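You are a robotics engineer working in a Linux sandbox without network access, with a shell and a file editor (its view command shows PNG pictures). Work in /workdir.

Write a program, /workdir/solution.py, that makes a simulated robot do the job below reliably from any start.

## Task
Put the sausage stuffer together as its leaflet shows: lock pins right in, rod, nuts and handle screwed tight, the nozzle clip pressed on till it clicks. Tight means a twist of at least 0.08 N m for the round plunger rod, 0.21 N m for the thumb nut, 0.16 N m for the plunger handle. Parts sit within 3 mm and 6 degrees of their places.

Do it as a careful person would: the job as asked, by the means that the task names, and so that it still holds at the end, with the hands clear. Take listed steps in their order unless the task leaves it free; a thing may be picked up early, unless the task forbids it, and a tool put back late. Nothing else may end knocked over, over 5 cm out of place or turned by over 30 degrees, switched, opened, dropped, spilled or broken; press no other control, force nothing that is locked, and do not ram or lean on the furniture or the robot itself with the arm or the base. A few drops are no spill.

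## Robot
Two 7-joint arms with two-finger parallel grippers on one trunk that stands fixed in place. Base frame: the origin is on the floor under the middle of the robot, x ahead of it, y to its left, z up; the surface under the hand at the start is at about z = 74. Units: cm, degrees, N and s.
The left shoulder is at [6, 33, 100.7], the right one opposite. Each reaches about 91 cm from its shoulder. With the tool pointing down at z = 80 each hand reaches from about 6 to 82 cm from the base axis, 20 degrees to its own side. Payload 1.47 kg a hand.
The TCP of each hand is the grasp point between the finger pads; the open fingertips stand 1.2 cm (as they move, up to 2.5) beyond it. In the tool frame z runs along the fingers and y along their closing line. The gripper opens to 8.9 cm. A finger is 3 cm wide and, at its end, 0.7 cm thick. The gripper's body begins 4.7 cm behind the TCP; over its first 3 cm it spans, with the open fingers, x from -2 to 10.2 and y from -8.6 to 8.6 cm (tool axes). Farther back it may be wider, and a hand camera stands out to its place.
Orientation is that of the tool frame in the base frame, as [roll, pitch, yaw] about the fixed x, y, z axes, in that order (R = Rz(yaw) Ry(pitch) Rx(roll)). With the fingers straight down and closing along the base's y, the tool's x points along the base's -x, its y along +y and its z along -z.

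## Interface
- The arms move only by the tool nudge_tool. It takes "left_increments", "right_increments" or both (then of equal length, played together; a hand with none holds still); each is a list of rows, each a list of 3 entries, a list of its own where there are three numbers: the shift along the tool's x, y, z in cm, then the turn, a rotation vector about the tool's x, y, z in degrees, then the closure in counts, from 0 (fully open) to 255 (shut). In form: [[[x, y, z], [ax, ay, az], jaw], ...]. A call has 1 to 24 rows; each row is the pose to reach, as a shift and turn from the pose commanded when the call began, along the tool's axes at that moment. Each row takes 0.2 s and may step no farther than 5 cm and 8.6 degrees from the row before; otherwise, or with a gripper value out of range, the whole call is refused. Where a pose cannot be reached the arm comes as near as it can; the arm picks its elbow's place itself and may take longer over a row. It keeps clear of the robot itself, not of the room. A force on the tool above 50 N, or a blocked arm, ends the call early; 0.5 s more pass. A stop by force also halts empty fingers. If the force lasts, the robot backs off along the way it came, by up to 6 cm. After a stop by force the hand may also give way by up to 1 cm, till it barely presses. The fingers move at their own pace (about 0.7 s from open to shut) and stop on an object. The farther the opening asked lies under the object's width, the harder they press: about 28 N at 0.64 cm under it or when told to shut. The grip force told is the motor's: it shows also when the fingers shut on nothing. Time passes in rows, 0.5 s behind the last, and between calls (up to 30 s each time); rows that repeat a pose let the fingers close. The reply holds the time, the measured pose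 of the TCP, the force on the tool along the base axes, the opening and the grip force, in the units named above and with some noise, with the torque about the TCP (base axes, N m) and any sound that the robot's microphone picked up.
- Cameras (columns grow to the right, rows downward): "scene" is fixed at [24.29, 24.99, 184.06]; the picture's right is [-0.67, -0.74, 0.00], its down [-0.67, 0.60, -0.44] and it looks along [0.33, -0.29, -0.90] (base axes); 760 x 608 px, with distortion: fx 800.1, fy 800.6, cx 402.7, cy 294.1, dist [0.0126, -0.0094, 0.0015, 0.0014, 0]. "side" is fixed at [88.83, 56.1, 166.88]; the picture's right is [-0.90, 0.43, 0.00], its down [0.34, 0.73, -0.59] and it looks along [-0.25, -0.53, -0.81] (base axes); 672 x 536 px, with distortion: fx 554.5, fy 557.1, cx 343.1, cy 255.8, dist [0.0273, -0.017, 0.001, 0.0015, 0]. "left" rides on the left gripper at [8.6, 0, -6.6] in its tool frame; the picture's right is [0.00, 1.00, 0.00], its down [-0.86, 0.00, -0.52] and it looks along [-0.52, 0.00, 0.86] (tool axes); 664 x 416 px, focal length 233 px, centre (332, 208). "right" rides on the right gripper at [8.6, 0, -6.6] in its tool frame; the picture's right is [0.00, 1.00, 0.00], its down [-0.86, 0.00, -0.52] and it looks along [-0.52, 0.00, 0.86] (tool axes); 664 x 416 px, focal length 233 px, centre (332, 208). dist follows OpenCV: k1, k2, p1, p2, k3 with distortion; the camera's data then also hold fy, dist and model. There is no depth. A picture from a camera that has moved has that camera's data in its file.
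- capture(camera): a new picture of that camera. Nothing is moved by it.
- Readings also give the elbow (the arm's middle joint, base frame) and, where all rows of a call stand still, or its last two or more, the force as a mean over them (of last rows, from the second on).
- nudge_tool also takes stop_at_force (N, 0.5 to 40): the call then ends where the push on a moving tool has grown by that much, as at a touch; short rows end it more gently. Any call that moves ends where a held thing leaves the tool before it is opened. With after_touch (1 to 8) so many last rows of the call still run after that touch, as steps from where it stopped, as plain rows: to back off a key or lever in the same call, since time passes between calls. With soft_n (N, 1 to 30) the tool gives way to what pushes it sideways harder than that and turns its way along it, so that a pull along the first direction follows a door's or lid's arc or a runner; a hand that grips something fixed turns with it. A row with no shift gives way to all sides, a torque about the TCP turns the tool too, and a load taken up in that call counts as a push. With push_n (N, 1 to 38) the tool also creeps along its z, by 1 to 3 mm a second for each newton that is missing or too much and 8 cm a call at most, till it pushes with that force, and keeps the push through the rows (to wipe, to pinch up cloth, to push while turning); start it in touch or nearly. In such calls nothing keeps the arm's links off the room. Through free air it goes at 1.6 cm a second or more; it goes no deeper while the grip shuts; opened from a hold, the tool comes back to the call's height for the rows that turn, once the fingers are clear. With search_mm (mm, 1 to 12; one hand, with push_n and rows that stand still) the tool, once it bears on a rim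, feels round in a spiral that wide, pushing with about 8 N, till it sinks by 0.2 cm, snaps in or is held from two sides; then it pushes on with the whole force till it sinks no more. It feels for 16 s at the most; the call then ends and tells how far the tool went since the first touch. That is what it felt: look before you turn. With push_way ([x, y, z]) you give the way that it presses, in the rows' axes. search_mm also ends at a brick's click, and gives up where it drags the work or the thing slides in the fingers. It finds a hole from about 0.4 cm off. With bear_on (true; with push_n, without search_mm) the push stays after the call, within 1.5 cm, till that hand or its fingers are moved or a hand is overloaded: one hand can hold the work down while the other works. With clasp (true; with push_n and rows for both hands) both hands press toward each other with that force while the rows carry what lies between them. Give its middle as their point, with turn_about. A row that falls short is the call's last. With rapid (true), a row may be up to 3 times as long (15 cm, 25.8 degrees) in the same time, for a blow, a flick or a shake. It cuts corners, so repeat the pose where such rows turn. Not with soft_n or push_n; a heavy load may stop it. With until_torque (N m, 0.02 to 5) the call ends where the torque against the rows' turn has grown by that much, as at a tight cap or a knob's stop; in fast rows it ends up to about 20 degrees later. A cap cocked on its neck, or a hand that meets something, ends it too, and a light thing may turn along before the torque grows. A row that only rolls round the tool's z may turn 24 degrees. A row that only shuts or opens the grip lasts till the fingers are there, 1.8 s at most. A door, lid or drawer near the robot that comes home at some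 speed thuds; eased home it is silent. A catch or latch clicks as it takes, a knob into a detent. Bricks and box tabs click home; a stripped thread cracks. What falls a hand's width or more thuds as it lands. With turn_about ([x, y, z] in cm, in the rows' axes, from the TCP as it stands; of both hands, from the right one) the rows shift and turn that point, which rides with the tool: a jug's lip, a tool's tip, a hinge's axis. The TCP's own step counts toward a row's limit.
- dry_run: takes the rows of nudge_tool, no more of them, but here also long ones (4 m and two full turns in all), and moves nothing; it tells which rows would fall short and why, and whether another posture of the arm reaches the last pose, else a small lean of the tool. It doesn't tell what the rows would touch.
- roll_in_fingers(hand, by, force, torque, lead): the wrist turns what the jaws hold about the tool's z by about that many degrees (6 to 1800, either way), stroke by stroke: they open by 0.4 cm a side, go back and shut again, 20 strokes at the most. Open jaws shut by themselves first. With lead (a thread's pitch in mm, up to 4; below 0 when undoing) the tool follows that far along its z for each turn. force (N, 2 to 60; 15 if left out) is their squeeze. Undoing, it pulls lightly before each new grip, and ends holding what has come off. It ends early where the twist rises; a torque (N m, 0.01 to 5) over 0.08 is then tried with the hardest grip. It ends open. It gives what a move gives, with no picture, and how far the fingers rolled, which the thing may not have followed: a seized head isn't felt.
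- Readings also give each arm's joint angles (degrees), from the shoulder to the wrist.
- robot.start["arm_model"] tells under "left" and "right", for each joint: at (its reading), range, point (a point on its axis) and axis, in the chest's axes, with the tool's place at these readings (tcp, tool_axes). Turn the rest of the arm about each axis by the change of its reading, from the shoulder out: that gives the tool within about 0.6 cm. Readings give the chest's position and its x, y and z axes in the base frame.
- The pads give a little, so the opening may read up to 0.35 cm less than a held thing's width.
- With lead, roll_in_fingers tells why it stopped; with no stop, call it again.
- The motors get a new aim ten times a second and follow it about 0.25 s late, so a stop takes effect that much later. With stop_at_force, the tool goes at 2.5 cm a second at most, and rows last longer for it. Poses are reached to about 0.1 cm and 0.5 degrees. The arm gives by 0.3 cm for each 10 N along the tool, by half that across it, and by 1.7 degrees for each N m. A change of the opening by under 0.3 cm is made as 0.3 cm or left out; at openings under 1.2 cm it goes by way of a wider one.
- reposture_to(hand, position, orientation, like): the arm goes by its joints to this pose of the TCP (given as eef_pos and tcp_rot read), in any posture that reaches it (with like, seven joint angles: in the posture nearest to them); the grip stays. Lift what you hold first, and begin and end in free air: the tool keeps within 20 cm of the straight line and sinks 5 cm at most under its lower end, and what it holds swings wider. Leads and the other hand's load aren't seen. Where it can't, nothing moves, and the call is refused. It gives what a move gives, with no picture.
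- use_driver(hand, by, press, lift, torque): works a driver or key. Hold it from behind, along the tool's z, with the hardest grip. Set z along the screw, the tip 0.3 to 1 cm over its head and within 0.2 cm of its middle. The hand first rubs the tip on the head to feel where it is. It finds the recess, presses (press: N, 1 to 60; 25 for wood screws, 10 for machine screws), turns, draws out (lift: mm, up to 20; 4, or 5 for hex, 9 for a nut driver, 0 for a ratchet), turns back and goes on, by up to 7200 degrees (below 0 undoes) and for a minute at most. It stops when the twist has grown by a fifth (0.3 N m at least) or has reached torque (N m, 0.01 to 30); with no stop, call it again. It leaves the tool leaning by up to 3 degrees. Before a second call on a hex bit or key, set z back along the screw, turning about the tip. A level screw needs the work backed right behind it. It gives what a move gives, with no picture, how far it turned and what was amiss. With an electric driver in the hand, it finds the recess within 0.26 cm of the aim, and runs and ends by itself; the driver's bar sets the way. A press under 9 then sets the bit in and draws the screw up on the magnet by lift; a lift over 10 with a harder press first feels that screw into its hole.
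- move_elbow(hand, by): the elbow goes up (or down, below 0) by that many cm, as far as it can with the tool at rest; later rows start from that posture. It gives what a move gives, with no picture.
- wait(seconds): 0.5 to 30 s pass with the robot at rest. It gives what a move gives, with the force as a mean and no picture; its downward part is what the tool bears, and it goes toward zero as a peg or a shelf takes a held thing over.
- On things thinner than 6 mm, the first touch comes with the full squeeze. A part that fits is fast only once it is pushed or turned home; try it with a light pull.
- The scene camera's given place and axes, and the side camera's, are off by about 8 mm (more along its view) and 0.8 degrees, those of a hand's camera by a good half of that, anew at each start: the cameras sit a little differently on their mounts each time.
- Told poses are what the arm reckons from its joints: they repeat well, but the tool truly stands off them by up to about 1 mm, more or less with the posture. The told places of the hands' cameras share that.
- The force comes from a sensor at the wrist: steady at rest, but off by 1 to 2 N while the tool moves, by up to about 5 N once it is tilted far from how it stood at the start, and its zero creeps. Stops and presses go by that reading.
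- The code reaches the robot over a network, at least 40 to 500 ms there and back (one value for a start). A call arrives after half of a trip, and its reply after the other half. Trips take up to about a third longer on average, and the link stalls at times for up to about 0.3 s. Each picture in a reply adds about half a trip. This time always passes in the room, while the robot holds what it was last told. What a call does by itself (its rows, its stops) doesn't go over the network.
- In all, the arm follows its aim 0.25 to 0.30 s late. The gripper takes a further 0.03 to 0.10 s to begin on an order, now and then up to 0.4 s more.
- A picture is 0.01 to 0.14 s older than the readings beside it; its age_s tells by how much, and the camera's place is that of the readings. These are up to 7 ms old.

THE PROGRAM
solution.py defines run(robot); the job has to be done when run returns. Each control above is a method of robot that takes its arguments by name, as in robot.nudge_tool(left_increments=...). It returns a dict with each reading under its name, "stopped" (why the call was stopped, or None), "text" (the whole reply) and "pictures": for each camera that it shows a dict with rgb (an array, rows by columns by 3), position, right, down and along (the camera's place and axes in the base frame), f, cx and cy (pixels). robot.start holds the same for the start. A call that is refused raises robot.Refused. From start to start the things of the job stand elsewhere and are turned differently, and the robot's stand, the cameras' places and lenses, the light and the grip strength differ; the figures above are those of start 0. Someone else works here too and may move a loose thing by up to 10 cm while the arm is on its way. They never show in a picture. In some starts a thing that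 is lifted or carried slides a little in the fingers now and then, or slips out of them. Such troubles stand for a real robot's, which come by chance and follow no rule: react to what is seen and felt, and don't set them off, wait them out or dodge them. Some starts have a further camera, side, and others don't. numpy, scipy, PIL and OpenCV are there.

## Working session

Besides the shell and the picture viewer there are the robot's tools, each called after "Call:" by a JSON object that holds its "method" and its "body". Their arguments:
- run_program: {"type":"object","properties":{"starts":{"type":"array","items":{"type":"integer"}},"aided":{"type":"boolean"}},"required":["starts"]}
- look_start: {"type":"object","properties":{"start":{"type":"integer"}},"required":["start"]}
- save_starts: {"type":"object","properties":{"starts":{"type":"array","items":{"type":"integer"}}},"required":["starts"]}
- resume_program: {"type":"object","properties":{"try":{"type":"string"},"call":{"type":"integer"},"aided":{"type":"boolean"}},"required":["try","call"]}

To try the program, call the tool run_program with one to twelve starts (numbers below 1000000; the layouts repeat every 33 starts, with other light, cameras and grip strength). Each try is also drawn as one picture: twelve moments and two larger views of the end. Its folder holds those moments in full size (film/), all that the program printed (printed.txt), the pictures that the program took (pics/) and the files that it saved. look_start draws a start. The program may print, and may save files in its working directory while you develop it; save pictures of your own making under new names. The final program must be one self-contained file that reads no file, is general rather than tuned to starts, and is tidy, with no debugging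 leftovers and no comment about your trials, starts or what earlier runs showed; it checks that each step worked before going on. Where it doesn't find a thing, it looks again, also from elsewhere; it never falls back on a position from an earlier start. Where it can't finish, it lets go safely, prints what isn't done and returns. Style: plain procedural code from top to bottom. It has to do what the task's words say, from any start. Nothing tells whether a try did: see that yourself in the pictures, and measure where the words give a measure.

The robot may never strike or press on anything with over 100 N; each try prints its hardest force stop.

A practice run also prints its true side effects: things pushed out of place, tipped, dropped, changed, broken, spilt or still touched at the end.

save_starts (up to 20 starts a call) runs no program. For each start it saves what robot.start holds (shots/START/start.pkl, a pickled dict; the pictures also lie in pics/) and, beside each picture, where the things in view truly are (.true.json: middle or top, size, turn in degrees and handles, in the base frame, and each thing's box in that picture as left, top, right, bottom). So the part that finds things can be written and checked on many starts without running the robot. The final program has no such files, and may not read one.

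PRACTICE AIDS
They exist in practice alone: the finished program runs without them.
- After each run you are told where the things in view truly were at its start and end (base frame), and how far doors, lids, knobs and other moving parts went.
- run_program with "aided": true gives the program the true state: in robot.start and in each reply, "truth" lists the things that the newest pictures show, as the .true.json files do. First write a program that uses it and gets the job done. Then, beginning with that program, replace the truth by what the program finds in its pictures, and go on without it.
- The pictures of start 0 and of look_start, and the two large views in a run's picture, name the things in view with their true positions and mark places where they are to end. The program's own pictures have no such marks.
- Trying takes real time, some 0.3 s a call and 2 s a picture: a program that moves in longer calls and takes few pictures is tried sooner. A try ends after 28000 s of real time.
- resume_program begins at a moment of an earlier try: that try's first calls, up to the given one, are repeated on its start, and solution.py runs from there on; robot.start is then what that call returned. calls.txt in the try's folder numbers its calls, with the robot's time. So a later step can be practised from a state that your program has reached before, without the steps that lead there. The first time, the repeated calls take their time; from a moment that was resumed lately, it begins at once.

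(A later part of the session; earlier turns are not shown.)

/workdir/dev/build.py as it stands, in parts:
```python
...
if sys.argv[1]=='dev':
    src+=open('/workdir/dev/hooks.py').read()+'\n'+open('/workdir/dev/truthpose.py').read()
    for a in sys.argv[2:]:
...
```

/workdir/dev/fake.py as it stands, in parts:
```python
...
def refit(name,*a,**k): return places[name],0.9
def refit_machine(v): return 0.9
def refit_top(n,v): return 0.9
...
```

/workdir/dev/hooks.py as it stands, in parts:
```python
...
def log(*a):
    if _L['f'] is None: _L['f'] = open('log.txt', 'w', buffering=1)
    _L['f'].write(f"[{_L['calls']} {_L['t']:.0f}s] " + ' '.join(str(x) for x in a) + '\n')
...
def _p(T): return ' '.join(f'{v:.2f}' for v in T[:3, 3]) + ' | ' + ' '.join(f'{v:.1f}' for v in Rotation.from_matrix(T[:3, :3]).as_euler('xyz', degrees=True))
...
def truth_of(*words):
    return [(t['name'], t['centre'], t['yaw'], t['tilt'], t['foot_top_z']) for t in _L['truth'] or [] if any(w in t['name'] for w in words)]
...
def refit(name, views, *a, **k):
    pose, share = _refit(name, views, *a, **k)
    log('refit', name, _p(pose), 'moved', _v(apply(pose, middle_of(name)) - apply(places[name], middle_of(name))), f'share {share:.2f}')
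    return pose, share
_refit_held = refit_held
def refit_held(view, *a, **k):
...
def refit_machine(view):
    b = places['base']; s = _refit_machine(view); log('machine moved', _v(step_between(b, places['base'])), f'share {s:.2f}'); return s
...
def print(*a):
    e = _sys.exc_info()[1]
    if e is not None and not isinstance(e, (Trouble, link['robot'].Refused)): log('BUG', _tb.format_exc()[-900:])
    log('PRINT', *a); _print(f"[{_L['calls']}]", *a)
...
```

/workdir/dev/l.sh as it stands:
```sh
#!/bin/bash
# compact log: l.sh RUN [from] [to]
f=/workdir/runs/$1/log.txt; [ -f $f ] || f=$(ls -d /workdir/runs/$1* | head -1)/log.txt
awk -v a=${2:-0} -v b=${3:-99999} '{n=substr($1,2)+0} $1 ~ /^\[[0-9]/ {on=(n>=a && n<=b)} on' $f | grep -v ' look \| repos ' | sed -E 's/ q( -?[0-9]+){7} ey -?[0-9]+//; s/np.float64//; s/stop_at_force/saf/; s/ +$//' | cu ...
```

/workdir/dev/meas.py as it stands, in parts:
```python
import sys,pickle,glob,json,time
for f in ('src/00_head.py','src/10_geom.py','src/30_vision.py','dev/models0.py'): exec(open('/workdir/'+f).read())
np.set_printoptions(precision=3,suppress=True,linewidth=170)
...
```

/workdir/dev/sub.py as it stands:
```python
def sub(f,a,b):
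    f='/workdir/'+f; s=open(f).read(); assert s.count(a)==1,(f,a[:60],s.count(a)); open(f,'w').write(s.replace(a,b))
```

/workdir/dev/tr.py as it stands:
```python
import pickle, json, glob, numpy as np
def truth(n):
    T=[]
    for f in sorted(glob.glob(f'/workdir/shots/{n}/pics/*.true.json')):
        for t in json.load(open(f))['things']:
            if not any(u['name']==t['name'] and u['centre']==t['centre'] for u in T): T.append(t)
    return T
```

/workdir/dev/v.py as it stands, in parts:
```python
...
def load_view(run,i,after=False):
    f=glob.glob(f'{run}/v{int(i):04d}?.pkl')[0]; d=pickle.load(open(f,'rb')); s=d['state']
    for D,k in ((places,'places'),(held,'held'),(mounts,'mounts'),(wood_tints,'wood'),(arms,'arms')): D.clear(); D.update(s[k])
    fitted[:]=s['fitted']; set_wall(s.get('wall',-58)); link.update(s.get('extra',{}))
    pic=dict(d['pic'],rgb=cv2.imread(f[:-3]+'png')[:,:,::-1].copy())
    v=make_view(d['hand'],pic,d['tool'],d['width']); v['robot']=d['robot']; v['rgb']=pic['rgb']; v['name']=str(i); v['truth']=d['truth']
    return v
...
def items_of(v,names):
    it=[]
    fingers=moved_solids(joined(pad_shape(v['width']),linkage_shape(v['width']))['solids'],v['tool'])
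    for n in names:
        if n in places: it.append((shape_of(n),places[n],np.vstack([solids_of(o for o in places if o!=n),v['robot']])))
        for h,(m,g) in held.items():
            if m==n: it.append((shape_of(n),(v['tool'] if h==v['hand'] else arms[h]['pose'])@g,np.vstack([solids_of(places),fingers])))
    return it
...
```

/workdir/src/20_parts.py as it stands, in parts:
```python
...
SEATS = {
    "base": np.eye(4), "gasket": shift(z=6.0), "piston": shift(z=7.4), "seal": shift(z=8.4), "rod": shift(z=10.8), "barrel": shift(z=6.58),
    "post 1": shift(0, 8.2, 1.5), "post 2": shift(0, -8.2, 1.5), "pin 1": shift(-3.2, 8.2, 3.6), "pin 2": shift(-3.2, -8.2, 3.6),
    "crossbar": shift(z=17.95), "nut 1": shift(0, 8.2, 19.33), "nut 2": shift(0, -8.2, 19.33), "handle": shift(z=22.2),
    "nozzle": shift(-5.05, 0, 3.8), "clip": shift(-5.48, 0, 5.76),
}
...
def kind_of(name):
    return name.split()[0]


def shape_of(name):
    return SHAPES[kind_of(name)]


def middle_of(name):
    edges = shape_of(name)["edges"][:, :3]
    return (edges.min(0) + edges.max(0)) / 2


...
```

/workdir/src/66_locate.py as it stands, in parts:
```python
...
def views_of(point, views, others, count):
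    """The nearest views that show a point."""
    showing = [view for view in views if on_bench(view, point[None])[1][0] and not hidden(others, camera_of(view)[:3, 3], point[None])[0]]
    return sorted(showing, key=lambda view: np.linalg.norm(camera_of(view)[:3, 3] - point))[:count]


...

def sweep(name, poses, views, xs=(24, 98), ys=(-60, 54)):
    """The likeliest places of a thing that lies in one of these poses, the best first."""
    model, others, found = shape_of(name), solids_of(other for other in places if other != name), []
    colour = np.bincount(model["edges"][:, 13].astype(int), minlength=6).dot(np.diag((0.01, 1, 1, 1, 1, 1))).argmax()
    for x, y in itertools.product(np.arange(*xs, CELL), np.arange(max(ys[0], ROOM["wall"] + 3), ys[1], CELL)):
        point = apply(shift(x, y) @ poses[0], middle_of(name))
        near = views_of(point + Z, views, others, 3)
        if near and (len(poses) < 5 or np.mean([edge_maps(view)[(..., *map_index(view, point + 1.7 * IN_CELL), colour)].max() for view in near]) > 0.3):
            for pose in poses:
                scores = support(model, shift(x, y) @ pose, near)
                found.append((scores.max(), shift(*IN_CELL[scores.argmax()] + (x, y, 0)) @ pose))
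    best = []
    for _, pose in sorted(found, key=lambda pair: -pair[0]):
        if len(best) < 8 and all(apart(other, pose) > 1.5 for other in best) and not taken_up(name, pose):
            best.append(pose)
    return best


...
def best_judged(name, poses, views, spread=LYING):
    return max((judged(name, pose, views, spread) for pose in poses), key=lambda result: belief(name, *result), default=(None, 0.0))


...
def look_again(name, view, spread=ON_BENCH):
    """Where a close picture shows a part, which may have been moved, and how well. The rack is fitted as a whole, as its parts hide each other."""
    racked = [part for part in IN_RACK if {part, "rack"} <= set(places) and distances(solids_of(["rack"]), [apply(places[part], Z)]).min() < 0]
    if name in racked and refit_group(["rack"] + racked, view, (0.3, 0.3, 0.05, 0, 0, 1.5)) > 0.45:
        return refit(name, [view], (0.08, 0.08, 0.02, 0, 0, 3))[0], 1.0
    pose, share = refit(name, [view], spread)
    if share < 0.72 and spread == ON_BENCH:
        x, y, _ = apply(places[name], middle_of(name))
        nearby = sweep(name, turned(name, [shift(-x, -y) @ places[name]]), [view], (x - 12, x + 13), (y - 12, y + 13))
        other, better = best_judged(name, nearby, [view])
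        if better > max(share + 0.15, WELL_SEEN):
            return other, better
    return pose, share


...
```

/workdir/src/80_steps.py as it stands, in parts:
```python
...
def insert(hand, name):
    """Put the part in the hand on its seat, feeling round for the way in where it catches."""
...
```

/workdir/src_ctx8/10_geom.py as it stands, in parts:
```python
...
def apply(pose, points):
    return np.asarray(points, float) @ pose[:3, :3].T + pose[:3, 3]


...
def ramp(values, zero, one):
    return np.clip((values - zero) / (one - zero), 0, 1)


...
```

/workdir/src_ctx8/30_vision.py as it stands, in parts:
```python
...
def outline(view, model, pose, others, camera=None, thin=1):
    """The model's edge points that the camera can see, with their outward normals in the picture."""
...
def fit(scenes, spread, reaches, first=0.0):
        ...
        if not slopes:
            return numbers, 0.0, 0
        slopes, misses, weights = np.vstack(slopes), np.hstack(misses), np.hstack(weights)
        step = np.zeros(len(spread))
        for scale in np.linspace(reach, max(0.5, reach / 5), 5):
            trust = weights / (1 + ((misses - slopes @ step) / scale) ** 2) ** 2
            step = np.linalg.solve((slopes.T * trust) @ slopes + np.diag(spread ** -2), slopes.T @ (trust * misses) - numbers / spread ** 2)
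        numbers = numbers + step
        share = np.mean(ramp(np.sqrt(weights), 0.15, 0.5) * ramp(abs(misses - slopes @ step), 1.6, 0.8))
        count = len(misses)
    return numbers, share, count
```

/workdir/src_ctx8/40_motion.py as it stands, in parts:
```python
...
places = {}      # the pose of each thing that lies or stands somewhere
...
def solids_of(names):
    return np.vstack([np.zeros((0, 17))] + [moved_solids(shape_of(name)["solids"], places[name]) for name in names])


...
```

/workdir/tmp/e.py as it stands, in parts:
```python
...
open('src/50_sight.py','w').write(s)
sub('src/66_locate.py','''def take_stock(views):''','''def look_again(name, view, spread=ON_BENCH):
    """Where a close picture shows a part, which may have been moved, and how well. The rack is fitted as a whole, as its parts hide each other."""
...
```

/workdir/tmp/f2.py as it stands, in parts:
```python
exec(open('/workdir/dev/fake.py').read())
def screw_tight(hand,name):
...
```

```bash
cd /workdir && cat src/80_steps.py src/90_run.py
```

```text
# ---------------------------------------------------------------- bringing a part to its seat

GUIDES = {"seal": ["piston"], "rod": ["piston"], "crossbar": ["post 1", "post 2"], "nut 1": ["post 1"], "nut 2": ["post 2"], "handle": ["rod"]}
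ASIDE = {"crossbar": 4.5, "handle": 3.0, "nut": 2.5, "clip": 1.8}      # held so far aside, the part does not hide where it goes
ENTERED = {"post": 2.0, "clip": 0.95}      # so far from its seat, the part is surely on its way in
LEAD_IN = {"rod": 0.55, "nut": 0.47, "handle": 0.72}      # so far it sinks over its stud till the thread bears


def load_pose(hand):
    return arms[hand]["pose"] @ held[hand][1]


def bring(hand, pose, pace, **options):
    """Glide so that the part in the hand comes to a pose."""
    return glide(hand, pose @ inverse(held[hand][1]), pace, **options)


def guided_seat(name):
    """A part's seat, shifted as far as the parts that it goes on to stand off theirs."""
    offsets = [places[guide][:3, 3] - seat_of(guide)[:3, 3] for guide in GUIDES.get(name, ["base"])]
    return shift(*np.mean(offsets, axis=0)[:2]) @ seat_of(name)


def line_up(hand, name):
    """Hold a part just short of where it goes in. Returns its goal, as this hand's camera sees it, and the way in."""
    kind, way = kind_of(name), places["base"][:3, :3] @ way_of(name)
    _, goal, posture = seating(hand, name, grip_of(hand))
    if goal is None:
        raise Trouble(f"the {name} lies badly in the fingers")
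    on_seat = inverse(seat_of(name)) @ goal
    entry = TRAVELS[kind] - SHORT.get(kind, 0)
    side = (goal @ inverse(held[hand][1]))[:3, 1] * (1, 1, 0)
    side = places["base"][:3, 0] if kind == "clip" else side
    side = ASIDE.get(kind, 0) * side * (-1 if side @ (goal[:3, 3] - SHOULDERS[hand]) > 0 else 1)
    dead_ends.append((name, hand))
    travel(hand, shift(*side - max(entry + 2, 2.5) * way) @ goal @ inverse(held[hand][1]), posture)
    dead_ends.pop()
    hover = -max((2.7 if kind == "barrel" else entry) + 0.7, 0.7) * way
    for attempt in range(4):
        view = look(hand)
        if check_grip(view):
            raise Trouble(f"the {name} has slid in the fingers")
        if (attempt == 0 or name not in GUIDES) and 0 < refit_machine(view) < 0.3:
            note_lost("base", places["base"])
            raise Trouble("the base is not where it was")
        for guide in GUIDES.get(name, ()) if attempt == 0 or kind not in ASIDE else ():
            refit_top(guide, view)
        goal = guided_seat(name) @ on_seat
        error = step_between(shift(*hover) @ goal, load_pose(hand))
        if attempt and np.linalg.norm(error[:3]) < 0.3:
            break
        if not bring(hand, shift(*hover) @ goal, 0.8, stop_at_force=5):
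            raise Trouble(f"the {name} met something on its way")
    bring(hand, shift(*hover) @ goal, 0.8, stop_at_force=5)
    return goal, way


def insert(hand, name):
    """Put the part in the hand on its seat, feeling round for the way in where it catches."""
    kind = kind_of(name)
    goal, way = line_up(hand, name)
    bring(hand, shift(*(0 if kind in SHORT else 0.3) * way) @ goal, 0.15, stop_at_force=4)
    for width in (3, 5, None):
        offset = (goal - load_pose(hand))[:3, 3]
        if np.linalg.norm(np.cross(offset, way)) > 0.9:
            break
        if offset @ way < ENTERED.get(kind, 0.4):
            if kind == "pin" and offset @ way > -0.4:
                bring(hand, shift(*(offset @ way + 0.8) * way) @ load_pose(hand), 0.15, stop_at_force=4)
            return
        if width and kind not in ("gasket", "seal", "piston"):
            nudge(hand, [np.zeros(6)] * 2, push_n=8, search_mm=width, push_way=(way @ arms[hand]["aim"][:3, :3]).tolist())
    raise Trouble(f"the {name} did not go in")


def start_thread(hand, name):
    """Set the part in the hand on its stud: feel the stud's end off centre, then find the place where the part sinks lower."""
    kind, (goal, _) = kind_of(name), line_up(hand, name)
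    round_about = [radius * turn(z=angle)[:2, 0] for radius, first in ((0.16, 0), (0.32, 30)) for angle in range(first, 360, 60)]
    heights = []
    for offset in [0.5 * arms[hand]["aim"][:2, 1], (0, 0)] + round_about:
        bring(hand, shift(*offset, TRAVELS[kind] + 0.4) @ goal, 0.4, stop_at_force=8)
        bring(hand, shift(*offset, 0.2) @ goal, 0.15, stop_at_force=4)
        heights.append(load_pose(hand)[2, 3] - goal[2, 3])
        if len(heights) > 1 and abs(max(heights) - heights[-1] - LEAD_IN[kind]) < 0.22 and heights[-1] < TRAVELS[kind] - 0.1:
            arms[hand]["threaded"] = True
            return
    raise Trouble(f"the {name} did not go on to its thread")


def entered(name, pose):
    """Whether a part that lies so is on its seat or on its way in."""
    kind, offset = kind_of(name), inverse(seat_of(name)) @ pose
    short = -offset[:3, 3] @ way_of(name)
    aside = np.linalg.norm(offset[:3, 3] + short * way_of(name))
    tilt = angle_between(offset[:3, :3] @ way_of(name), way_of(name))
    if kind in SCREWED:
        return tilt < 20 and aside < 1.0 and -0.6 < short < 2.0
    return tilt < (15 if kind in SHORT else 6) and aside < 0.7 and -0.6 < short < (0.95 if kind == "clip" else 0.4) + SHORT.get(kind, 0)


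def note_fitted(name):
    places[name] = guided_seat(name)
    fitted.extend({name} - set(fitted))


def seen_on_seat(hand, name, spread=(0.25, 0.25, 0.25, 3, 3, 0)):
    """Look at a fitted part. Returns its pose in the axes of its seat, and how well the picture shows it."""
    view = look(hand)
    refit_machine(view)
    pose, share = refit(name, [view], spread)
    return inverse(seat_of(name)) @ pose, share


def press(hand, tool, posture, back, force):
    """Push with the fingers from the offset back towards a pose. Returns how far short of it they stop."""
    make_way_for(hand)
    travel(hand, shift(*back) @ tool, posture)
    glide(hand, shift(*-(0.3 + 0.03 * force) * unit(back)) @ tool, 0.2, stop_at_force=force)
    short = (arms[hand]["pose"][:3, 3] - tool[:3, 3]) @ unit(back)
    glide(hand, shift(*back + 1.5 * Z) @ tool, 0.8)
    return short


def level_ring(hand, name):
    """Press a ring down where it has caught on its way."""
    thickness, width = {"gasket": (0.58, 8.35), "seal": (0.78, 6.75)}[name]
    for _ in range(4):
        pose, share = seen_on_seat(hand, name)
        if share < 0.35 or np.hypot(*pose[:2, 3]) > 1.0:
            break
        if pose[2, 3] + width / 2 * np.hypot(*pose[:2, 2]) < 0.3:
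            return
        top = seat_of(name) @ shift(*pose[:2, 3], thickness + fingertip(width)) @ turn(z=heading(pose[:3, 2]))
        tools = [(abs(wrapped(angle - 90, 180)) / 15, top @ turn(z=angle) @ DOWN) for angle in range(0, 360, 30)]
        hand, tool, posture = choose_touch(tools, 3 * Z, width, [name, "piston", "base"])
        set_jaws(hand, width)
        press(hand, tool, posture, 3 * Z, 7)
    fitted.remove(name)
    note_lost(name, places[name])
    raise Trouble(f"the {name} does not lie on its seat")


def push_pin_home(name):
    """The fingers that hold a pin cannot follow it right in, so a fingertip pushes it the rest of the way. Returns that hand."""
    seat = seat_of(name)
    tools = [(abs(swing) / 30 + abs(tilt - 35) / 30, seat @ turn(z=swing) @ DOWN @ turn(y=-tilt) @ shift(1.5, 0, -fingertip(0)))
             for tilt in (25, 35, 45) for swing in (0, 20, -20)]
    hand, tool, posture = choose_touch(tools, -3 * seat[:3, 0], 0, [name])
    set_jaws(hand, 0)
    for force, height in ((8, 0), (14, 0.3), (14, -0.3)):
        if press(hand, shift(z=height) @ tool, posture, -3 * seat[:3, 0], force) < 0.35:
            return hand
    raise Trouble(f"the {name} does not go right in")


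def press_clip(hand):
    """If the clip has not clicked under the fingers that held it, press it on with a fingertip."""
    top = seat_of("clip") @ shift(0.2, 0, 1.38)
    tools = [(abs(tilt - 35) / 20, top @ shift(z=0.7 * np.sin(np.radians(tilt))) @ turn(y=-tilt) @ DOWN @ turn(z=spin) @ shift(z=-fingertip(0)))
             for tilt in (35, 45, 55) for spin in (90, -90)]
    for force in (30, 38, None):
        if any("snap" in sound or "click" in sound for sound in sounds):
            return hand
        if force:
            hand, tool, posture = choose_touch(tools, 2 * Z - places["base"][:3, 0] / 4, 0, ["clip"])
            set_jaws(hand, 0)
            press(hand, tool, posture, 2 * Z - places["base"][:3, 0] / 4, force)
    raise Trouble("the clip does not click")


# ---------------------------------------------------------------- screwing

TIGHT = {"rod": 0.08, "nut": 0.21, "handle": 0.16}
PITCH = {"rod": 0.1, "nut": 0.125, "handle": 0.1}
ROLL_LIMIT = 160
GIVE = 0.07         # cm that the arm gives along the tool for each newton


def rolled(hand):
    """How far the last joint stands from the middle of its range; clockwise seen from above counts up."""
    return SIGNS[hand][6] * arms[hand]["joints"][6]


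def roll(hand, angle, sink=0.0, pace=23.5, **options):
    count = int(np.ceil(abs(angle) / pace)) or 1
    return nudge(hand, [np.array([0, 0, sink, 0, 0, angle]) * row / count for row in range(1, count + 1)], **options)


def twist(hand):
    return arms[hand]["torque"][2]


def upright(hand, place):
    """The tool's pose at a place, pointing straight down and turned as it is now."""
    return aimed(place, -Z, arms[hand]["aim"][:3, 0])


def regrip(hand, name, place):
    """Open the fingers, turn the wrist back and close them again. Returns the twist that is read with no load."""
    back = rolled(hand) + ROLL_LIMIT
    set_jaws(hand, arms[hand]["gripped"] + 1.3)
    if name == "handle":
        back = max(back, 0) // 180 * 180
        glide(hand, upright(hand, place + 2.4 * Z), 1.3)
    roll(hand, -back)
    unloaded = twist(hand)
    there = glide(hand, upright(hand, place), 0.7, stop_at_force=8)
    if there:
        set_jaws(hand, 0)
    if not there or abs(arms[hand]["width"] - arms[hand]["gripped"]) > 0.45:
        raise Trouble(f"the fingers lost their hold on the {name}")
    return unloaded


def bear_down(hand, force):
    """Nothing keeps the plunger from turning with its handle but the friction under the piston, which grows with this push."""
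    wanted = arms[hand]["force"][2] + force
    for _ in range(1 + force // 10):
        nudge(hand, [np.array([0, 0, GIVE * (wanted - arms[hand]["force"][2]), 0, 0, 0])] * 2)


def tighten(hand, name, place):
    """Turn on in small steps till the twist is well above what is asked, or something slips above it."""
    unloaded, twists, tight = regrip(hand, name, place), [0.0], TIGHT[kind_of(name)]
    if name == "handle":
        bear_down(hand, 22)
        unloaded = max(unloaded, twist(hand))
    while len(twists) < 20 and np.mean(twists[-2:]) < 1.5 * tight:
        nudge(hand, [np.array([0, 0, 0, 0, 0, 4.0])] * 2)
        twists.append(twist(hand) - unloaded)
    if name == "handle":
        glide(hand, upright(hand, place))
    return len(twists) < 20 or np.mean(twists[-6:]) > 1.15 * tight


def align_handle(hand, place):
    """Turn the tight handle on, and the plunger with it, till it lies along the crossbar."""
    angle = (heading(load_pose(hand)[:3, 0]) - heading(places["base"][:3, 0])) % 180
    for _ in range(2):
        regrip(hand, "handle", place)
        roll(hand, angle / 2, pace=12)


def screw_tight(hand, name):
    """Screw on the part in the hand, which has entered its thread."""
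    kind = kind_of(name)
    place = np.r_[load_pose(hand)[:2, 3], arms[hand]["pose"][2, 3]]
    lowest = place[2] + min(0, seat_of(name)[2, 3] - load_pose(hand)[2, 3]) - 0.1
    for _ in range(26):
        regrip(hand, name, place)
        angle = min(ROLL_LIMIT - rolled(hand), 180 if kind == "handle" else 320)
        sink, before = PITCH[kind] * angle / 360, rolled(hand)
        if kind == "handle":
            bear_down(hand, 5)
        stopped = roll(hand, angle, sink, until_torque=0.065)["stopped"]
        place[2] = max(lowest, place[2] - sink * (rolled(hand) - before) / angle)
        if (stopped or place[2] == lowest) and tighten(hand, name, place):
            return align_handle(hand, place) if kind == "handle" else None
    raise Trouble(f"the {name} does not come tight")


def take_hold(name, hands):
    """Grip a part again that stands on its thread, and return the hand."""
    def room(hand, grip):
        return crowding(arm_solids(OTHER[hand]), [grip["tool"], grip["tool"] @ shift(z=-STANDOFF)], WIDEST) if on_axis(grip) else np.inf

    grip = choose_grip(name, room, hands)
    if grip is None:
        raise Trouble(f"no hand can turn the {name}")
    grasp(name, grip, (0.2, 0.2, 0.2, 0, 0, 5))
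    note_grip(name, grip)
    arms[grip["hand"]]["threaded"] = True
    return grip["hand"]


def find_on_thread(hand, name):
    """See how high a part stands on its thread, and how it is turned."""
    views = close_views(hand, apply(seat_of(name), middle_of(name)))
    poses = [guided_seat(name) @ shift(z=0.3) @ turn(z=angle) for angle in range(0, 180, 15 if name == "handle" else 180)]
    pose, share = best_judged(name, poses, views, (0.2, 0.2, 0.4, 0, 0, 8))
    if share < 0.45:
        note_lost(name, places[name])
        raise Trouble(f"the {name} has come off its thread")
    places[name] = pose


def hold_piston(hand):
    """Grip the piston's hub so that the other hand has room to turn the rod."""
    sweep = moved_solids(joined(tube(4, 20, 23), tube(7.5, 23, 28), tube(11.5, 28, 60))["solids"], places["base"])
    grip = choose_grip("piston", lambda hand, grip: crowding(sweep, [grip["tool"]], grip["opening"]), [hand], ("seal",))
    if grip is None:
        raise Trouble("no hand can hold the piston")
    make_way_for(hand)
    grasp("piston", grip, (0.2, 0.2, 0.02, 0, 0, 0))


def centre_plunger(hand):
    """The barrel fits closely, so the plunger is lifted by its rod and set down in the very middle."""
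    for _ in range(4):
        view = look(hand)
        refit_machine(view)
        refit_top("piston", view)
        offset = (places["piston"] - seat_of("piston"))[:2, 3]
        if np.linalg.norm(offset) < 0.11:
            break
        start = arms[hand]["aim"]
        glide(hand, shift(z=0.5) @ start)
        glide(hand, shift(*-offset, 0.5) @ start)
        glide(hand, shift(*-offset, -0.2) @ start, 0.15, stop_at_force=3)
        places["piston"] = seat_of("piston")
    places["seal"] = guided_seat("seal")


# ---------------------------------------------------------------- the job

def confirm(hand, name):
    """See that a part is on its seat, from more sides if the first look leaves a doubt."""
    views = [look(hand)]
    refit_machine(views[0])
    for second in (False, True):
        views += close_views(hand, apply(places[name], middle_of(name))) if second else []
        pose, share = refit(name, views, (0.25, 0.25, 0.25, 2, 2, 4))
        offset = apply(pose, middle_of(name)) - apply(seat_of(name), middle_of(name))
        if share > 0.4 and abs(offset).max() < 0.45 and angle_between(pose[:3, 2], Z) < 6:
            return
    fitted.remove(name)
    note_lost(name, places[name])
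    raise Trouble(f"the {name} is not on its seat")


def bring_to_seat(name):
    """Get a part on to its seat, and return the hand that holds it there or looks at it."""
    screwed = kind_of(name) in SCREWED and name not in fitted
    if name in places and entered(name, places[name]):
        hand = "left" if seat_of(name)[1, 3] >= 0 else "right"
        set_jaws(hand, WIDEST)
        if not screwed:
            close_views(hand, apply(places[name], middle_of(name)))
            return hand
        find_on_thread(hand, name)
        make_way_for(OTHER[hand])
        if name == "rod":
            hold_piston(OTHER[hand])
        return take_hold(name, [hand] if name == "rod" else HANDS)
    hand = fetch(name)
    if name == "rod":
        hold_piston(OTHER[hand])
    else:
        make_way_for(hand)
    sounds.clear()
    (start_thread if screwed else insert)(hand, name)
    return hand


def fit_part(name):
    kind, hand = kind_of(name), bring_to_seat(name)
    if hand in held:
        if kind in SCREWED:
            screw_tight(hand, name)
        if kind == "rod":
            draw_back(OTHER[hand])
            make_way_for(hand)
            centre_plunger(hand)
        if kind == "clip":
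            bring(hand, shift(z=-1.0) @ load_pose(hand), 0.15, stop_at_force=24)
        let_go(hand)
    note_fitted(name)
    if kind in ("gasket", "seal"):
        level_ring(hand, name)
    else:
        confirm(push_pin_home(name) if kind == "pin" else press_clip(hand) if kind == "clip" else hand, name)


def get_clear(hand):
    """Take a hand, and what it holds, back from whatever it is close to."""
    tool = arms[hand]["pose"]
    if hand in held:
        name = held[hand][0]
        if name == "base" or arms[hand]["threaded"]:
            let_go(hand)
            places[name] = levelled(places[name], BENCH + SEATS[name][2, 3])
            return
        way, offset = places["base"][:3, :3] @ way_of(name), load_pose(hand)[:3, 3] - seat_of(name)[:3, 3]
        if np.linalg.norm(np.cross(offset, way)) < 2:
            draw_out(hand, -way * max(0, TRAVELS[kind_of(name)] + 2 + offset @ way))
        elif arm_gap(hand, arms[hand]["joints"], obstacles()) < 1.5:
            glide(hand, shift(z=2) @ tool, 0.5, stop_at_force=8)
    elif lost or hand_gap(np.vstack([obstacles(), arm_solids(OTHER[hand])]), tool, arms[hand]["width"]) < 1.5:
        if apart(tool, rest_pose(hand)) > 2:
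            draw_back(hand, 1.2 * (arms[hand]["jaw"] == 255))


def recover(start_afresh):
    """Get the hands clear, and know again where each part is."""
    for hand in sorted(HANDS, key=lambda hand: hand in held):
        get_clear(hand)
    for hand in list(held) if start_afresh else ():
        set_down(hand)
    if lost or start_afresh:
        find_lost()


def keep_trying(step, *arguments):
    """Do a step; after each trouble put things in order and try it again. Returns whether it was done."""
    tried.clear()
    for attempt in range(8):
        try:
            if attempt and step is not survey:
                recover(attempt % 2 == 0)
            step(*arguments)
            return True
        except Exception as trouble:
            print(f"Trouble: {trouble}.")
            if "cannot be found" in str(trouble):
                break
    return False


def finish():
    """Leave nothing in the hands and take them well clear."""
    for hand in HANDS:
        with contextlib.suppress(Trouble, link["robot"].Refused):
            get_clear(hand)
    for hand in sorted(HANDS, key=lambda hand: -arms[hand]["pose"][0, 3]):
        with contextlib.suppress(Trouble, link["robot"].Refused):
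            if hand in held:
                set_down(hand)
            travel(hand, rest_pose(hand))


def run(robot):
    link["robot"] = robot
    take_readings(robot.start)
    for hand in HANDS:
        learn_wood(hand, robot.start["pictures"][hand])
    find_wall(view_from("right", robot.start["pictures"]["right"]))
    left = list(STEPS)
    if keep_trying(survey) and keep_trying(bring_base_near):
        while left and keep_trying(fit_part, left[0]):
            left.pop(0)
    finish()
    print("Not done: " + ", ".join(left) + "." if left else "The sausage stuffer is put together.")
```

```bash
cd /workdir && cat dev/sub.py && cat dev/v.py && cat dev/m.sh && cat dev/lib.py && python3 - <<'E'
exec(open('/workdir/dev/sub.py').read())
sub('/workdir/dev/fake.py',"def refit_machine(v): return 0.9","def look_again(name,*a,**k): return places[name],0.9\ndef refit_machine(v): return 0.9")
sub('/workdir/dev/hooks.py',"_refit_held = refit_held","""_look_again = look_again
def look_again(name, view, *a, **k):
    pose, share = _look_again(name, view, *a, **k)
    log('again', name, _p(pose), f'share {share:.2f}', truth_of(kind_of(name)))
    return pose, share
_refit_held = refit_held""")
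E
```

```text
def sub(f,a,b):
    f='/workdir/'+f; s=open(f).read(); assert s.count(a)==1,(f,a[:60],s.count(a)); open(f,'w').write(s.replace(a,b))
# usage: v.py RUN "ids" [cols] [size] [names for overlay/crop, comma separated; '-' none] [raw]
exec(open('/workdir/dev/lib.py').read())
def load_view(run,i,after=False):
    f=glob.glob(f'{run}/v{int(i):04d}?.pkl')[0]; d=pickle.load(open(f,'rb')); s=d['state']
    for D,k in ((places,'places'),(held,'held'),(mounts,'mounts'),(wood_tints,'wood'),(arms,'arms')): D.clear(); D.update(s[k])
    fitted[:]=s['fitted']; set_wall(s.get('wall',-58)); link.update(s.get('extra',{}))
    pic=dict(d['pic'],rgb=cv2.imread(f[:-3]+'png')[:,:,::-1].copy())
    v=make_view(d['hand'],pic,d['tool'],d['width']); v['robot']=d['robot']; v['rgb']=pic['rgb']; v['name']=str(i); v['truth']=d['truth']
    return v
def tile(v,items,size=520,draw=True,pad=14,gain=None):
    E=[outline(v,m,p,o) for m,p,o in items]; E=[e for e in E if len(e['pixels'])>2]
    if E:
        px=np.vstack([e['pixels'] for e in E]); lo=px.min(0)-pad; hi=px.max(0)+pad
    else: lo=np.zeros(2); hi=np.array([664,416.])
    s=size/max(hi-lo); M=np.array([[s,0,-lo[0]*s],[0,s,-lo[1]*s]])
    im=cv2.warpAffine(v['rgb'][:,:,::-1],M,(int((hi-lo)[0]*s),int((hi-lo)[1]*s)),flags=cv2.INTER_CUBIC)
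    im=(255*(im/255.*(gain or min(2.5,215/np.percentile(im,98)))).clip(0,1)**0.8).astype(np.uint8)
    for e in E if draw else ():
        miss,cl=match_edges(v,e,2)
        for q,m,c in zip(e['pixels'],miss,cl): cv2.circle(im,tuple(((q-lo)*s*4).astype(int)),5,(0,255,0) if abs(m)<1 and c>0.25 else (255,0,255),-1,cv2.LINE_AA,2)
    if v['tool'][0,0]<0.3: im=im[::-1,::-1].copy()
    cv2.putText(im,v['name'],(4,16),0,0.5,(0,255,255),1); return im
def sheet(tiles,cols,out='/workdir/tmp/a.png'):
    rows=[]
    for i in range(0,len(tiles),cols):
        r=tiles[i:i+cols]; H=max(t.shape[0] for t in r); rows.append(np.hstack([cv2.copyMakeBorder(t,0,H-t.shape[0],0,2,0) for t in r]))
    W=max(r.shape[1] for r in rows); cv2.imwrite(out,np.vstack([cv2.copyMakeBorder(r,0,2,0,W-r.shape[1],0) for r in rows]))
def items_of(v,names):
    it=[]
    fingers=moved_solids(joined(pad_shape(v['width']),linkage_shape(v['width']))['solids'],v['tool'])
    for n in names:
        if n in places: it.append((shape_of(n),places[n],np.vstack([solids_of(o for o in places if o!=n),v['robot']])))
        for h,(m,g) in held.items():
            if m==n: it.append((shape_of(n),(v['tool'] if h==v['hand'] else arms[h]['pose'])@g,np.vstack([solids_of(places),fingers])))
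    return it
if __name__=='__main__':
    a=sys.argv; run=sorted(glob.glob('/workdir/runs/'+a[1]+'*'))[0]; cols=int(a[3]) if len(a)>3 else 3; size=int(a[4]) if len(a)>4 else 520
    names=a[5].split(',') if len(a)>5 else []
    T=[]
    for i in a[2].split():
        v=load_view(run,i); T.append(tile(v,items_of(v,names),size,draw=len(a)<7))
    sheet(T,cols)
#!/bin/bash
# like l.sh without planner lines
W=${W:-200} /workdir/dev/l.sh "$@" | grep -v "] grip \|judged" | sed -E 's/ T( -?[0-9.]+){3}//; s/STOP row ([0-9]+) \([a-z ]+\): /STOP\1 /; s/; the commanded.*//; s/nudge //; s/ [0-9]+s\]/]/'
import sys,pickle,glob,json,time,os
sys.path.insert(0,'/workdir/dev')
for f in sorted(glob.glob('/workdir/src/*.py')): exec(compile(open(f).read(),f,'exec'))
np.set_printoptions(precision=2,suppress=True,linewidth=170)
def load_cp(f):
    s=pickle.load(open(glob.glob(f)[0],'rb'))
    for D,k in ((places,'places'),(held,'held'),(mounts,'mounts'),(wood_tints,'wood'),(arms,'arms')): D.clear(); D.update(s[k])
    fitted[:]=s['fitted']; set_wall(s.get('wall',-58)); link.update(s.get('extra',{}))
def who(tool,width,without=()):
    r=sorted((round(float(hand_gap(solids_of([n]),tool,width)),2),n) for n in places if n not in without)
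    return r[:2]Traceback (most recent call last):
  File "<stdin>", line 2, in <module>
  File "<string>", line 2, in sub
FileNotFoundError: [Errno 2] No such file or directory: '/workdir//workdir/dev/fake.py'
```

```bash
cd /workdir && python3 - <<'E'
exec(open('/workdir/dev/sub.py').read())
sub('dev/fake.py',"def refit_machine(v): return 0.9","def look_again(name,*a,**k): return places[name],0.9\ndef refit_machine(v): return 0.9")
sub('dev/hooks.py',"_refit_held = refit_held","""_look_again = look_again
def look_again(name, view, *a, **k):
    pose, share = _look_again(name, view, *a, **k)
    log('again', name, _p(pose), f'share {share:.2f}', truth_of(kind_of(name)))
    return pose, share
_refit_held = refit_held""")
E
cat > tmp/la.py <<'E'
exec(open('/workdir/dev/v.py').read().split("if __name__")[0])
import warnings; warnings.filterwarnings('ignore')
for run,i,name in (('041_start13',411,'crossbar'),('041_start32',139,'rod'),('041_start32',164,'rod'),('041_start32',194,'rod'),('041_start11',168,'rod'),('041_start11',193,'rod'),('041_start15',126,'base')):
    try: v=load_view('/workdir/runs/'+run,i)
    except Exception as e: print(run,i,e); continue
    t=time.process_time(); b=places[name].copy(); p0,s0=refit(name,[v]); p,s=look_again(name,v)
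    tr=[(x['name'],x['centre'],x['yaw']) for x in v['truth'] if name in x['name']]
    print(run,i,name,'was',apply(b,middle_of(name)),'old',apply(p0,middle_of(name)),round(s0,2),'new',apply(p,middle_of(name)),round(s,2),tr,round(time.process_time()-t))
E
OMP_NUM_THREADS=1 python3 tmp/la.py
```

```text
041_start13 411 crossbar was [ 64.1  -27.57  74.75] old [ 64.96 -27.61  74.75] 0.5 new [ 65.77 -33.35  74.78] 0.99 [('red crossbar', [65.7, -33.5, 74.7], 98.0)] 1
041_start32 139 rod was [74.51 23.36 81.13] old [74.36 23.18 81.13] 0.63 new [74.36 23.38 81.2 ] 1.0 [('round plunger rod', [74.6, 23.2, 81.1], -88.0)] 0
041_start32 164 rod was [74.23 25.53 81.13] old [73.43 25.21 81.13] 0.66 new [73.43 25.21 81.13] 0.66 [('round plunger rod', [74.6, 23.2, 81.1], -88.0)] 1
041_start32 194 rod was [74.69 23.36 81.1 ] old [73.49 23.29 81.1 ] 0.67 new [74.57 23.26 81.13] 1.0 [('round plunger rod', [74.6, 23.3, 81.1], -89.0)] 0
041_start11 168 rod was [73.47 30.55 81.18] old [73.47 30.55 81.18] 0.0 new [73.44 30.54 81.18] 1.0 [('round plunger rod', [73.5, 30.5, 81.1], -90.0)] 0
041_start11 193 rod was [73.43 30.55 81.14] old [73.21 30.05 81.14] 0.47 new [73.49 30.57 81.16] 1.0 [('round plunger rod', [73.5, 30.5, 81.1], -90.0)] 0
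041_start15 126 base was [59.83  1.41 78.14] old [59.35  1.98 78.16] 0.5 new [59.35  1.98 78.16] 0.5 [('stuffer base', [59.4, 2.3, 77.7], -100.0)] 3
```

```bash
cd /workdir && dev/m.sh 041_start15 118 150 | cut -c1-220 | head -40; python3 dev/v.py 041_start15 "126" 1 700 base
```

```text
[119] refit base 68.20 9.35 74.09 | 0.0 0.0 -6.2 moved 0.02 -0.13 0.05 share 0.90
[120] l 1r j0  68.23 9.42 85.79 | -179.9 0.2 98.6 F 0.2 0.2 0.3 w 8.89 0.0
[121] l 8r j0 {'saf': 8} 68.14 9.33 81.79 | -179.9 0.2 98.6 F 0.1 0.0 0.3 w 8.89 0.0
[122] l 1r j255  68.24 9.31 81.87 | -179.8 0.0 98.5 F -0.3 -2.1 0.3 w 7.96 27.7
[123] l 22r j255  59.87 1.27 81.69 | 179.8 -0.7 105.2 F 11.7 7.2 -2.8 w 7.92 26.8
[124] l 1r j0  59.76 1.20 81.67 | 179.8 -0.6 105.3 F 0.0 0.2 0.2 w 8.89 0.0
[125] l 7r j0  59.05 -0.05 86.82 | 180.0 -0.1 104.8 F 0.0 -0.1 0.2 w 8.89 0.1
[126] refit base 59.38 1.97 74.07 | 0.0 -0.0 -10.3 moved -0.47 0.57 0.03 share 0.50
[126] LOST base 59.38 1.97 74.07 | 0.0 -0.0 -10.3 [('stuffer base', [59.4, 2.3, 77.7], -100.0, 0, [74.0, 81.4])]
[126] PRINT Trouble: the base is not where it was slid to.
[126] RECOVER (True,) held [] lost ['base']
[127] l 1r j0  59.05 -0.05 86.80 | 180.0 -0.2 104.8 F 0.1 -0.1 0.3 w 8.89 0.1
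[128] l 7r j0  59.07 -0.03 91.88 | 180.0 -0.2 104.8 F 0.1 0.0 0.1 w 8.89 0.2
[129] l 1r j0  59.08 -0.03 91.87 | 180.0 -0.2 104.8 F -0.1 0.0 0.1 w 8.89 0.1
[139] r 1r j0  33.99 -27.00 104.02 | 180.0 0.0 0.1 F 0.3 -0.4 -0.6 w 8.89 0.1
[147] find base 59.44 2.28 74.06 | -0.0 0.0 -10.3 cpu 15
[149] l 1r j0  34.01 30.99 103.98 | 180.0 -0.2 0.3 F 0.1 0.0 0.5 w 8.89 0.0
```

View /workdir/tmp/a.png

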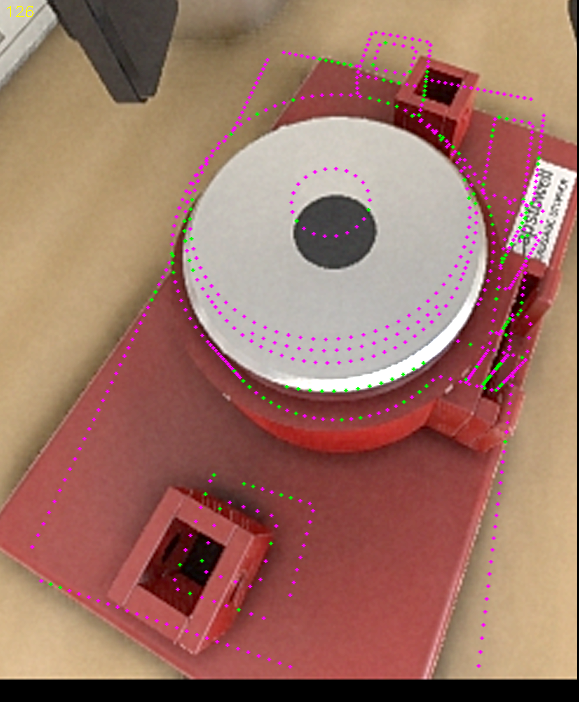

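```bash
cd /workdir && grep -n "judged nozzle\|find nozzle\|LOST" runs/041_start13/log.txt | head; cat > tmp/fn.py <<'E'
exec(open('/workdir/dev/v.py').read().split("if __name__")[0])
import warnings; warnings.filterwarnings('ignore')
run='/workdir/runs/041_start13'
ids=sorted(int(f.split('/')[-1][1:5]) for f in glob.glob(run+'/v*.pkl'))
print(ids[:20])
views=[load_view(run,i) for i in ids[1:9]]
load_view(run,ids[10])
print({k:v[:2,3].round(1) for k,v in places.items()})
p=places['nozzle']; print(p)
others=solids_of(o for o in places if o!='nozzle')
m=apply(p,middle_of('nozzle'))
for v in views_of(m+Z,views,others,5): print(v['name'],len(outline(v,shape_of('nozzle'),p,np.vstack([others,v['robot']]))['points']))
for n in places:
    if n in SEATS:
        others=solids_of(o for o in places if o!=n); m=apply(places[n],middle_of(n))
        print(n,[len(outline(v,shape_of(n),places[n],np.vstack([others,v['robot']]))['points']) for v in views_of(m+Z,views,others,5)])
E
OMP_NUM_THREADS=1 python3 tmp/fn.py; grep -i nozzle shots/13/pics/000_scene.true.json | head -3; python3 -c "
import sys; sys.path.insert(0,'/workdir/dev')
from tr import truth
print([t for t in truth(13) if 'nozzle' in str(t)][:2] if isinstance(truth(13),list) else {k:v for k,v in truth(13).items() if 'nozzle' in k})"
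```

```text
32:[21 43s] judged nozzle 66.67 43.85 76.84 | -0.0 -0.0 3.4 0.68
33:[21 43s] judged nozzle 98.94 33.67 75.83 | 0.0 -6.0 -6.1 1.00
34:[21 43s] find nozzle 98.94 33.67 75.83 | 0.0 -6.0 -6.1 cpu 19
874:[465 1048s] LOST nozzle 98.94 33.67 75.83 | 0.0 -6.0 -6.1 [('white nozzle', [62.0, 43.4, 76.8], -87.0, 90, [74.9, 78.7]), ('nozzle clip', [56.9, 29.9, 74.7], 171.0, 90, [74.0, 75.4])]
875:[465 1048s] judged nozzle 66.56 43.74 76.90 | -0.0 -0.0 3.4 0.69
876:[465 1048s] judged nozzle 67.31 44.12 75.84 | -0.0 -6.0 1.7 0.38
877:[465 1048s] judged nozzle 66.52 43.66 77.02 | -0.3 -0.6 3.0 0.70
878:[465 1048s] find nozzle 66.56 43.74 76.90 | -0.0 -0.0 3.4 cpu 34
[0, 5, 7, 9, 11, 15, 17, 19, 21, 23, 25, 27, 30, 32, 34, 37, 42, 44, 49, 52]
{'base': array([66.4,  8.2]), 'leaflet 1': array([79. , 59.3]), 'leaflet 2': array([79.9,  9.4]), 'post 1': array([72.9, 34.4]), 'rod': array([72.1, 29.5]), 'post 2': array([71.3, 24.5]), 'rack': array([72.1, 29.5]), 'barrel': array([ 73.3, -10.5]), 'piston': array([ 80.9, -23.1]), 'nozzle': array([98.9, 33.7]), 'gasket': array([50.4, -8.2]), 'seal': array([ 45.3, -18.5]), 'crossbar': array([ 64.1, -27.6]), 'handle': array([61.7, 26.5]), 'clip': array([40.6, 16.4]), 'pin 1': array([47.6, 10.1]), 'pin 2': array([47. , 14.7]), 'nut 1': array([45. ,  1.6]), 'nut 2': array([49.9,  2.6]), 'rails': array([ 48. , -13.1]), 'cradle': array([98.9, 33.7])}
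[[ 0.99  0.11 -0.1  98.94]
 [-0.11  0.99  0.01 33.67]
 [ 0.1   0.    0.99 75.83]
 [ 0.    0.    0.    1.  ]]
base [924, 957, 951, 843, 823]
post 1 [137, 189, 144, 188, 162]
rod [97, 96, 96, 95, 98]
post 2 [157, 127, 119, 164, 186]
barrel [273, 274, 274, 274, 276]
piston [312, 308, 300, 300]
nozzle []
gasket [160, 232, 259, 263, 264]
seal [120, 213, 216, 219, 206]
crossbar [264, 278, 264, 228, 278]
handle [77, 76, 73, 66, 75]
clip [86, 91, 90, 89]
pin 1 [55, 56, 56, 76, 67]
pin 2 [44, 57, 76, 68, 67]
nut 1 [64, 63, 69, 71, 67]
nut 2 [62, 63, 63, 65, 68]
{"time_s": 0.0, "things": [{"name": "stuffer base", "centre": [66.4, 8.1, 77.7], "size": [21.6, 13.2, 7.4], "yaw": -92.0, "tilt": 0, "foot_top_z": [74.0, 81.4], "box": [317, 193, 446, 272]}, {"name": "yellow gasket", "centre": [50.3, -8.2, 75.5], "size": [9.4, 9.4, 0.6], "yaw": -116.0, "tilt": 0, "foot_top_z": [75.2, 75.8], "box": [460, 283, 516, 338]}, {"name": "white piston", "centre": [80.8, -23.1, 76.3], "size": [7.9, 7.9, 4.6], "yaw": 165.0, "tilt": 0, "foot_top_z": [74.0, 78.6], "box": [522, 117, 567, 160]}, {"name": "blue seal", "centre": [45.3, -18.6, 75.6], "size": [8.0, 8.0, 0.8], "yaw": -116.0, "tilt": 0, "foot_top_z": [75.2, 76.0], "box": [529, 309, 578, 356]}, {"name": "steel barrel", "centre": [73.2, -10.5, 79.0], "size": [8.7, 8.7, 10.0], "yaw": -98.0, "tilt": 0, "foot_top_z": [74.0, 84.0], "box": [456, 140, 512, 210]}, {"name": "square post", "centre": [72.8, 34.3, 84.3], "size": [1.4, 1.4, 19.1], "yaw": -99.0, "tilt": 0, "foot_top_z": [74.8, 93.9], "box": [200, 170, 229, 214]}, {"name": "lock pin", "centre": [49.4, 14.2, 74.8], "size": [1.9, 1.6, 5.0], "yaw": -99.0, "tilt": 90, "foot_top_z": [74.0, 75.6], "box": [350, 342, 362, 348]}, {"name": "square post", "centre": [71.3, 24.4, 84.3], "size": [1.4, 1.4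, 19.1], "yaw": -99.0, "tilt": 0, "foot_top_z": [74.8, 93.9], "box": [265, 172, 287, 216]}, {"name": "lock pin", "centre": [50.0, 9.9, 74.8], "size": [1.9, 1.6, 5.0], "yaw": -92.0, "tilt": 90, "foot_top_z": [74.0, 75.6], "box": [376, 327, 388, 342]}, {"name": "red crossbar", "centre": [64.1, -27.6, 74.7], "size": [19.6, 3.2, 1.4], "yaw": 98.0, "tilt": 0, "foot_top_z": [74.0, 75.4], "box": [529, 199, 643, 246]}, {"name": "white nozzle", "centre": [62.0, 43.4, 76.8], "size": [3.6, 3.6, 9.2], "yaw": -87.0, "tilt": 90, "foot_top_z": [74.9, 78.7], "box": [163, 248, 184, 305]}, {"name": "thumb nut", "centre": [49.9, 2.5, 74.9], "size": [3.0, 2.9, 1.8], "yaw": 174.0, "tilt": 0, "foot_top_z": [74.0, 75.8], "box": [416, 312, 434, 331]}, {"name": "thumb nut", "centre": [44.9, 1.5, 74.9], "size": [3.0, 2.9, 1.8], "yaw": 106.0, "tilt": 0, "foot_top_z": [74.0, 75.8], "box": [426, 339, 444, 359]}, {"name": "round plunger rod", "centre": [72.0, 29.4, 81.1], "size": [1.4, 1.4, 12.7], "yaw": -99.0, "tilt": 0, "foot_top_z": [74.8, 87.5], "box": [240, 188, 258, 215]}, {"name": "plunger handle", "centre": [60.1, 26.3, 75.1], "size": [9.6, 2.2, 3.2], "yaw": -90.0, "tilt": 90, "foot_top_z": [74.0, 76.2], "box": [251, 269, 283, 292]}, {"name": "nozzle clip", "centre": [40.5, 16.2, 74.7], "size": [5.9, 1.4, 2.8], "yaw": -41.0, "tilt": 90, "foot_top_z": [74.0, 75.4], "box": [342, 366, 366, 405]}]}
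[{'name': 'white nozzle', 'centre': [62.0, 43.4, 76.8], 'size': [3.6, 3.6, 9.2], 'yaw': -87.0, 'tilt': 90, 'foot_top_z': [74.9, 78.7], 'box': [465, 225, 496, 274]}, {'name': 'nozzle clip', 'centre': [40.5, 16.2, 74.7], 'size': [5.9, 1.4, 2.8], 'yaw': -41.0, 'tilt': 90, 'foot_top_z': [74.0, 75.4], 'box': [314, 95, 356, 142]}]
```

```bash
cd /workdir && python3 - <<'E'
exec(open('/workdir/dev/sub.py').read())
sub('src/30_vision.py',"""        share = np.mean(ramp(np.sqrt(weights), 0.15, 0.5) * ramp(abs(misses - slopes @ step), 1.6, 0.8))
        count = len(misses)
""","""        count = len(misses)
        share = np.sum(ramp(np.sqrt(weights), 0.15, 0.5) * ramp(abs(misses - slopes @ step), 1.6, 0.8)) / max(count, 24)
""")
sub('src/66_locate.py',"xs=(24, 98)","xs=(24, 95)")
sub('src/66_locate.py',"other, better = best_judged(name, nearby, [view])","other, better = best_judged(name, [pose] + nearby, [view])")
E
OMP_NUM_THREADS=1 python3 tmp/la.py | tail -1
cat > tmp/cnt.py <<'E'
exec(open('/workdir/dev/v.py').read().split("if __name__")[0])
import warnings,re; warnings.filterwarnings('ignore')
import collections
C=collections.defaultdict(list)
for run in ('041_start3','041_start6','041_start7','041_start9','041_start12','041_start13'):
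    run='/workdir/runs/'+run
    for l in open(run+'/log.txt'):
        m=re.match(r'\[(\d+) \d+s\] (held|refit|top) (\w+(?: \d)?) ',l)
        if m:
            try: v=load_view(run,int(m[1]))
            except Exception: continue
            name=m[3] if m[3] in SEATS else m[3].split()[0]
            it=items_of(v,[name])
            if it and m[2]!='top': C[m[2],kind_of(name)].append(len(outline(v,*it[0])['points']))
for k in sorted(C): print(k,sorted(C[k])[:5],int(np.median(C[k])))
E
OMP_NUM_THREADS=1 python3 tmp/cnt.py
```

```text
041_start15 126 base was [59.83  1.41 78.14] old [59.35  1.98 78.16] 0.5 new [59.42  2.3  78.22] 0.91 [('stuffer base', [59.4, 2.3, 77.7], -100.0)] 3
('held', 'barrel') [113, 113, 113, 113, 114] 132
('held', 'clip') [49, 49, 49, 49, 66] 72
('held', 'crossbar') [157, 157, 157, 157, 158] 170
('held', 'gasket') [204, 205, 205, 205, 205] 206
('held', 'handle') [28, 28, 28, 28, 66] 75
('held', 'nozzle') [98, 99, 99, 100, 100] 101
('held', 'nut') [50, 51, 51, 52, 52] 60
('held', 'pin') [55, 55, 55, 55, 55] 62
('held', 'piston') [230, 230, 231, 231, 232] 240
('held', 'post') [114, 114, 116, 116, 117] 132
('held', 'rod') [39, 39, 49, 49, 55] 104
('held', 'seal') [168, 168, 170, 171, 171] 172
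('refit', 'barrel') [171, 171, 171, 172, 172] 176
('refit', 'base') [735, 740, 740, 745, 752] 756
('refit', 'clip') [74, 74, 76, 76, 77] 86
('refit', 'crossbar') [173, 173, 174, 175, 176] 192
('refit', 'gasket') [151, 152, 153, 154, 155] 231
('refit', 'handle') [62, 67, 67, 69, 69] 74
('refit', 'nozzle') [116, 117, 118, 119, 119] 127
('refit', 'nut') [62, 62, 62, 62, 62] 63
('refit', 'pin') [74, 74, 74, 74, 74] 76
('refit', 'piston') [60, 60, 60, 61, 62] 283
('refit', 'post') [135, 136, 142, 146, 146] 146
('refit', 'rod') [0, 7, 7, 8, 12] 121
('refit', 'seal') [160, 161, 163, 163, 165] 194
```

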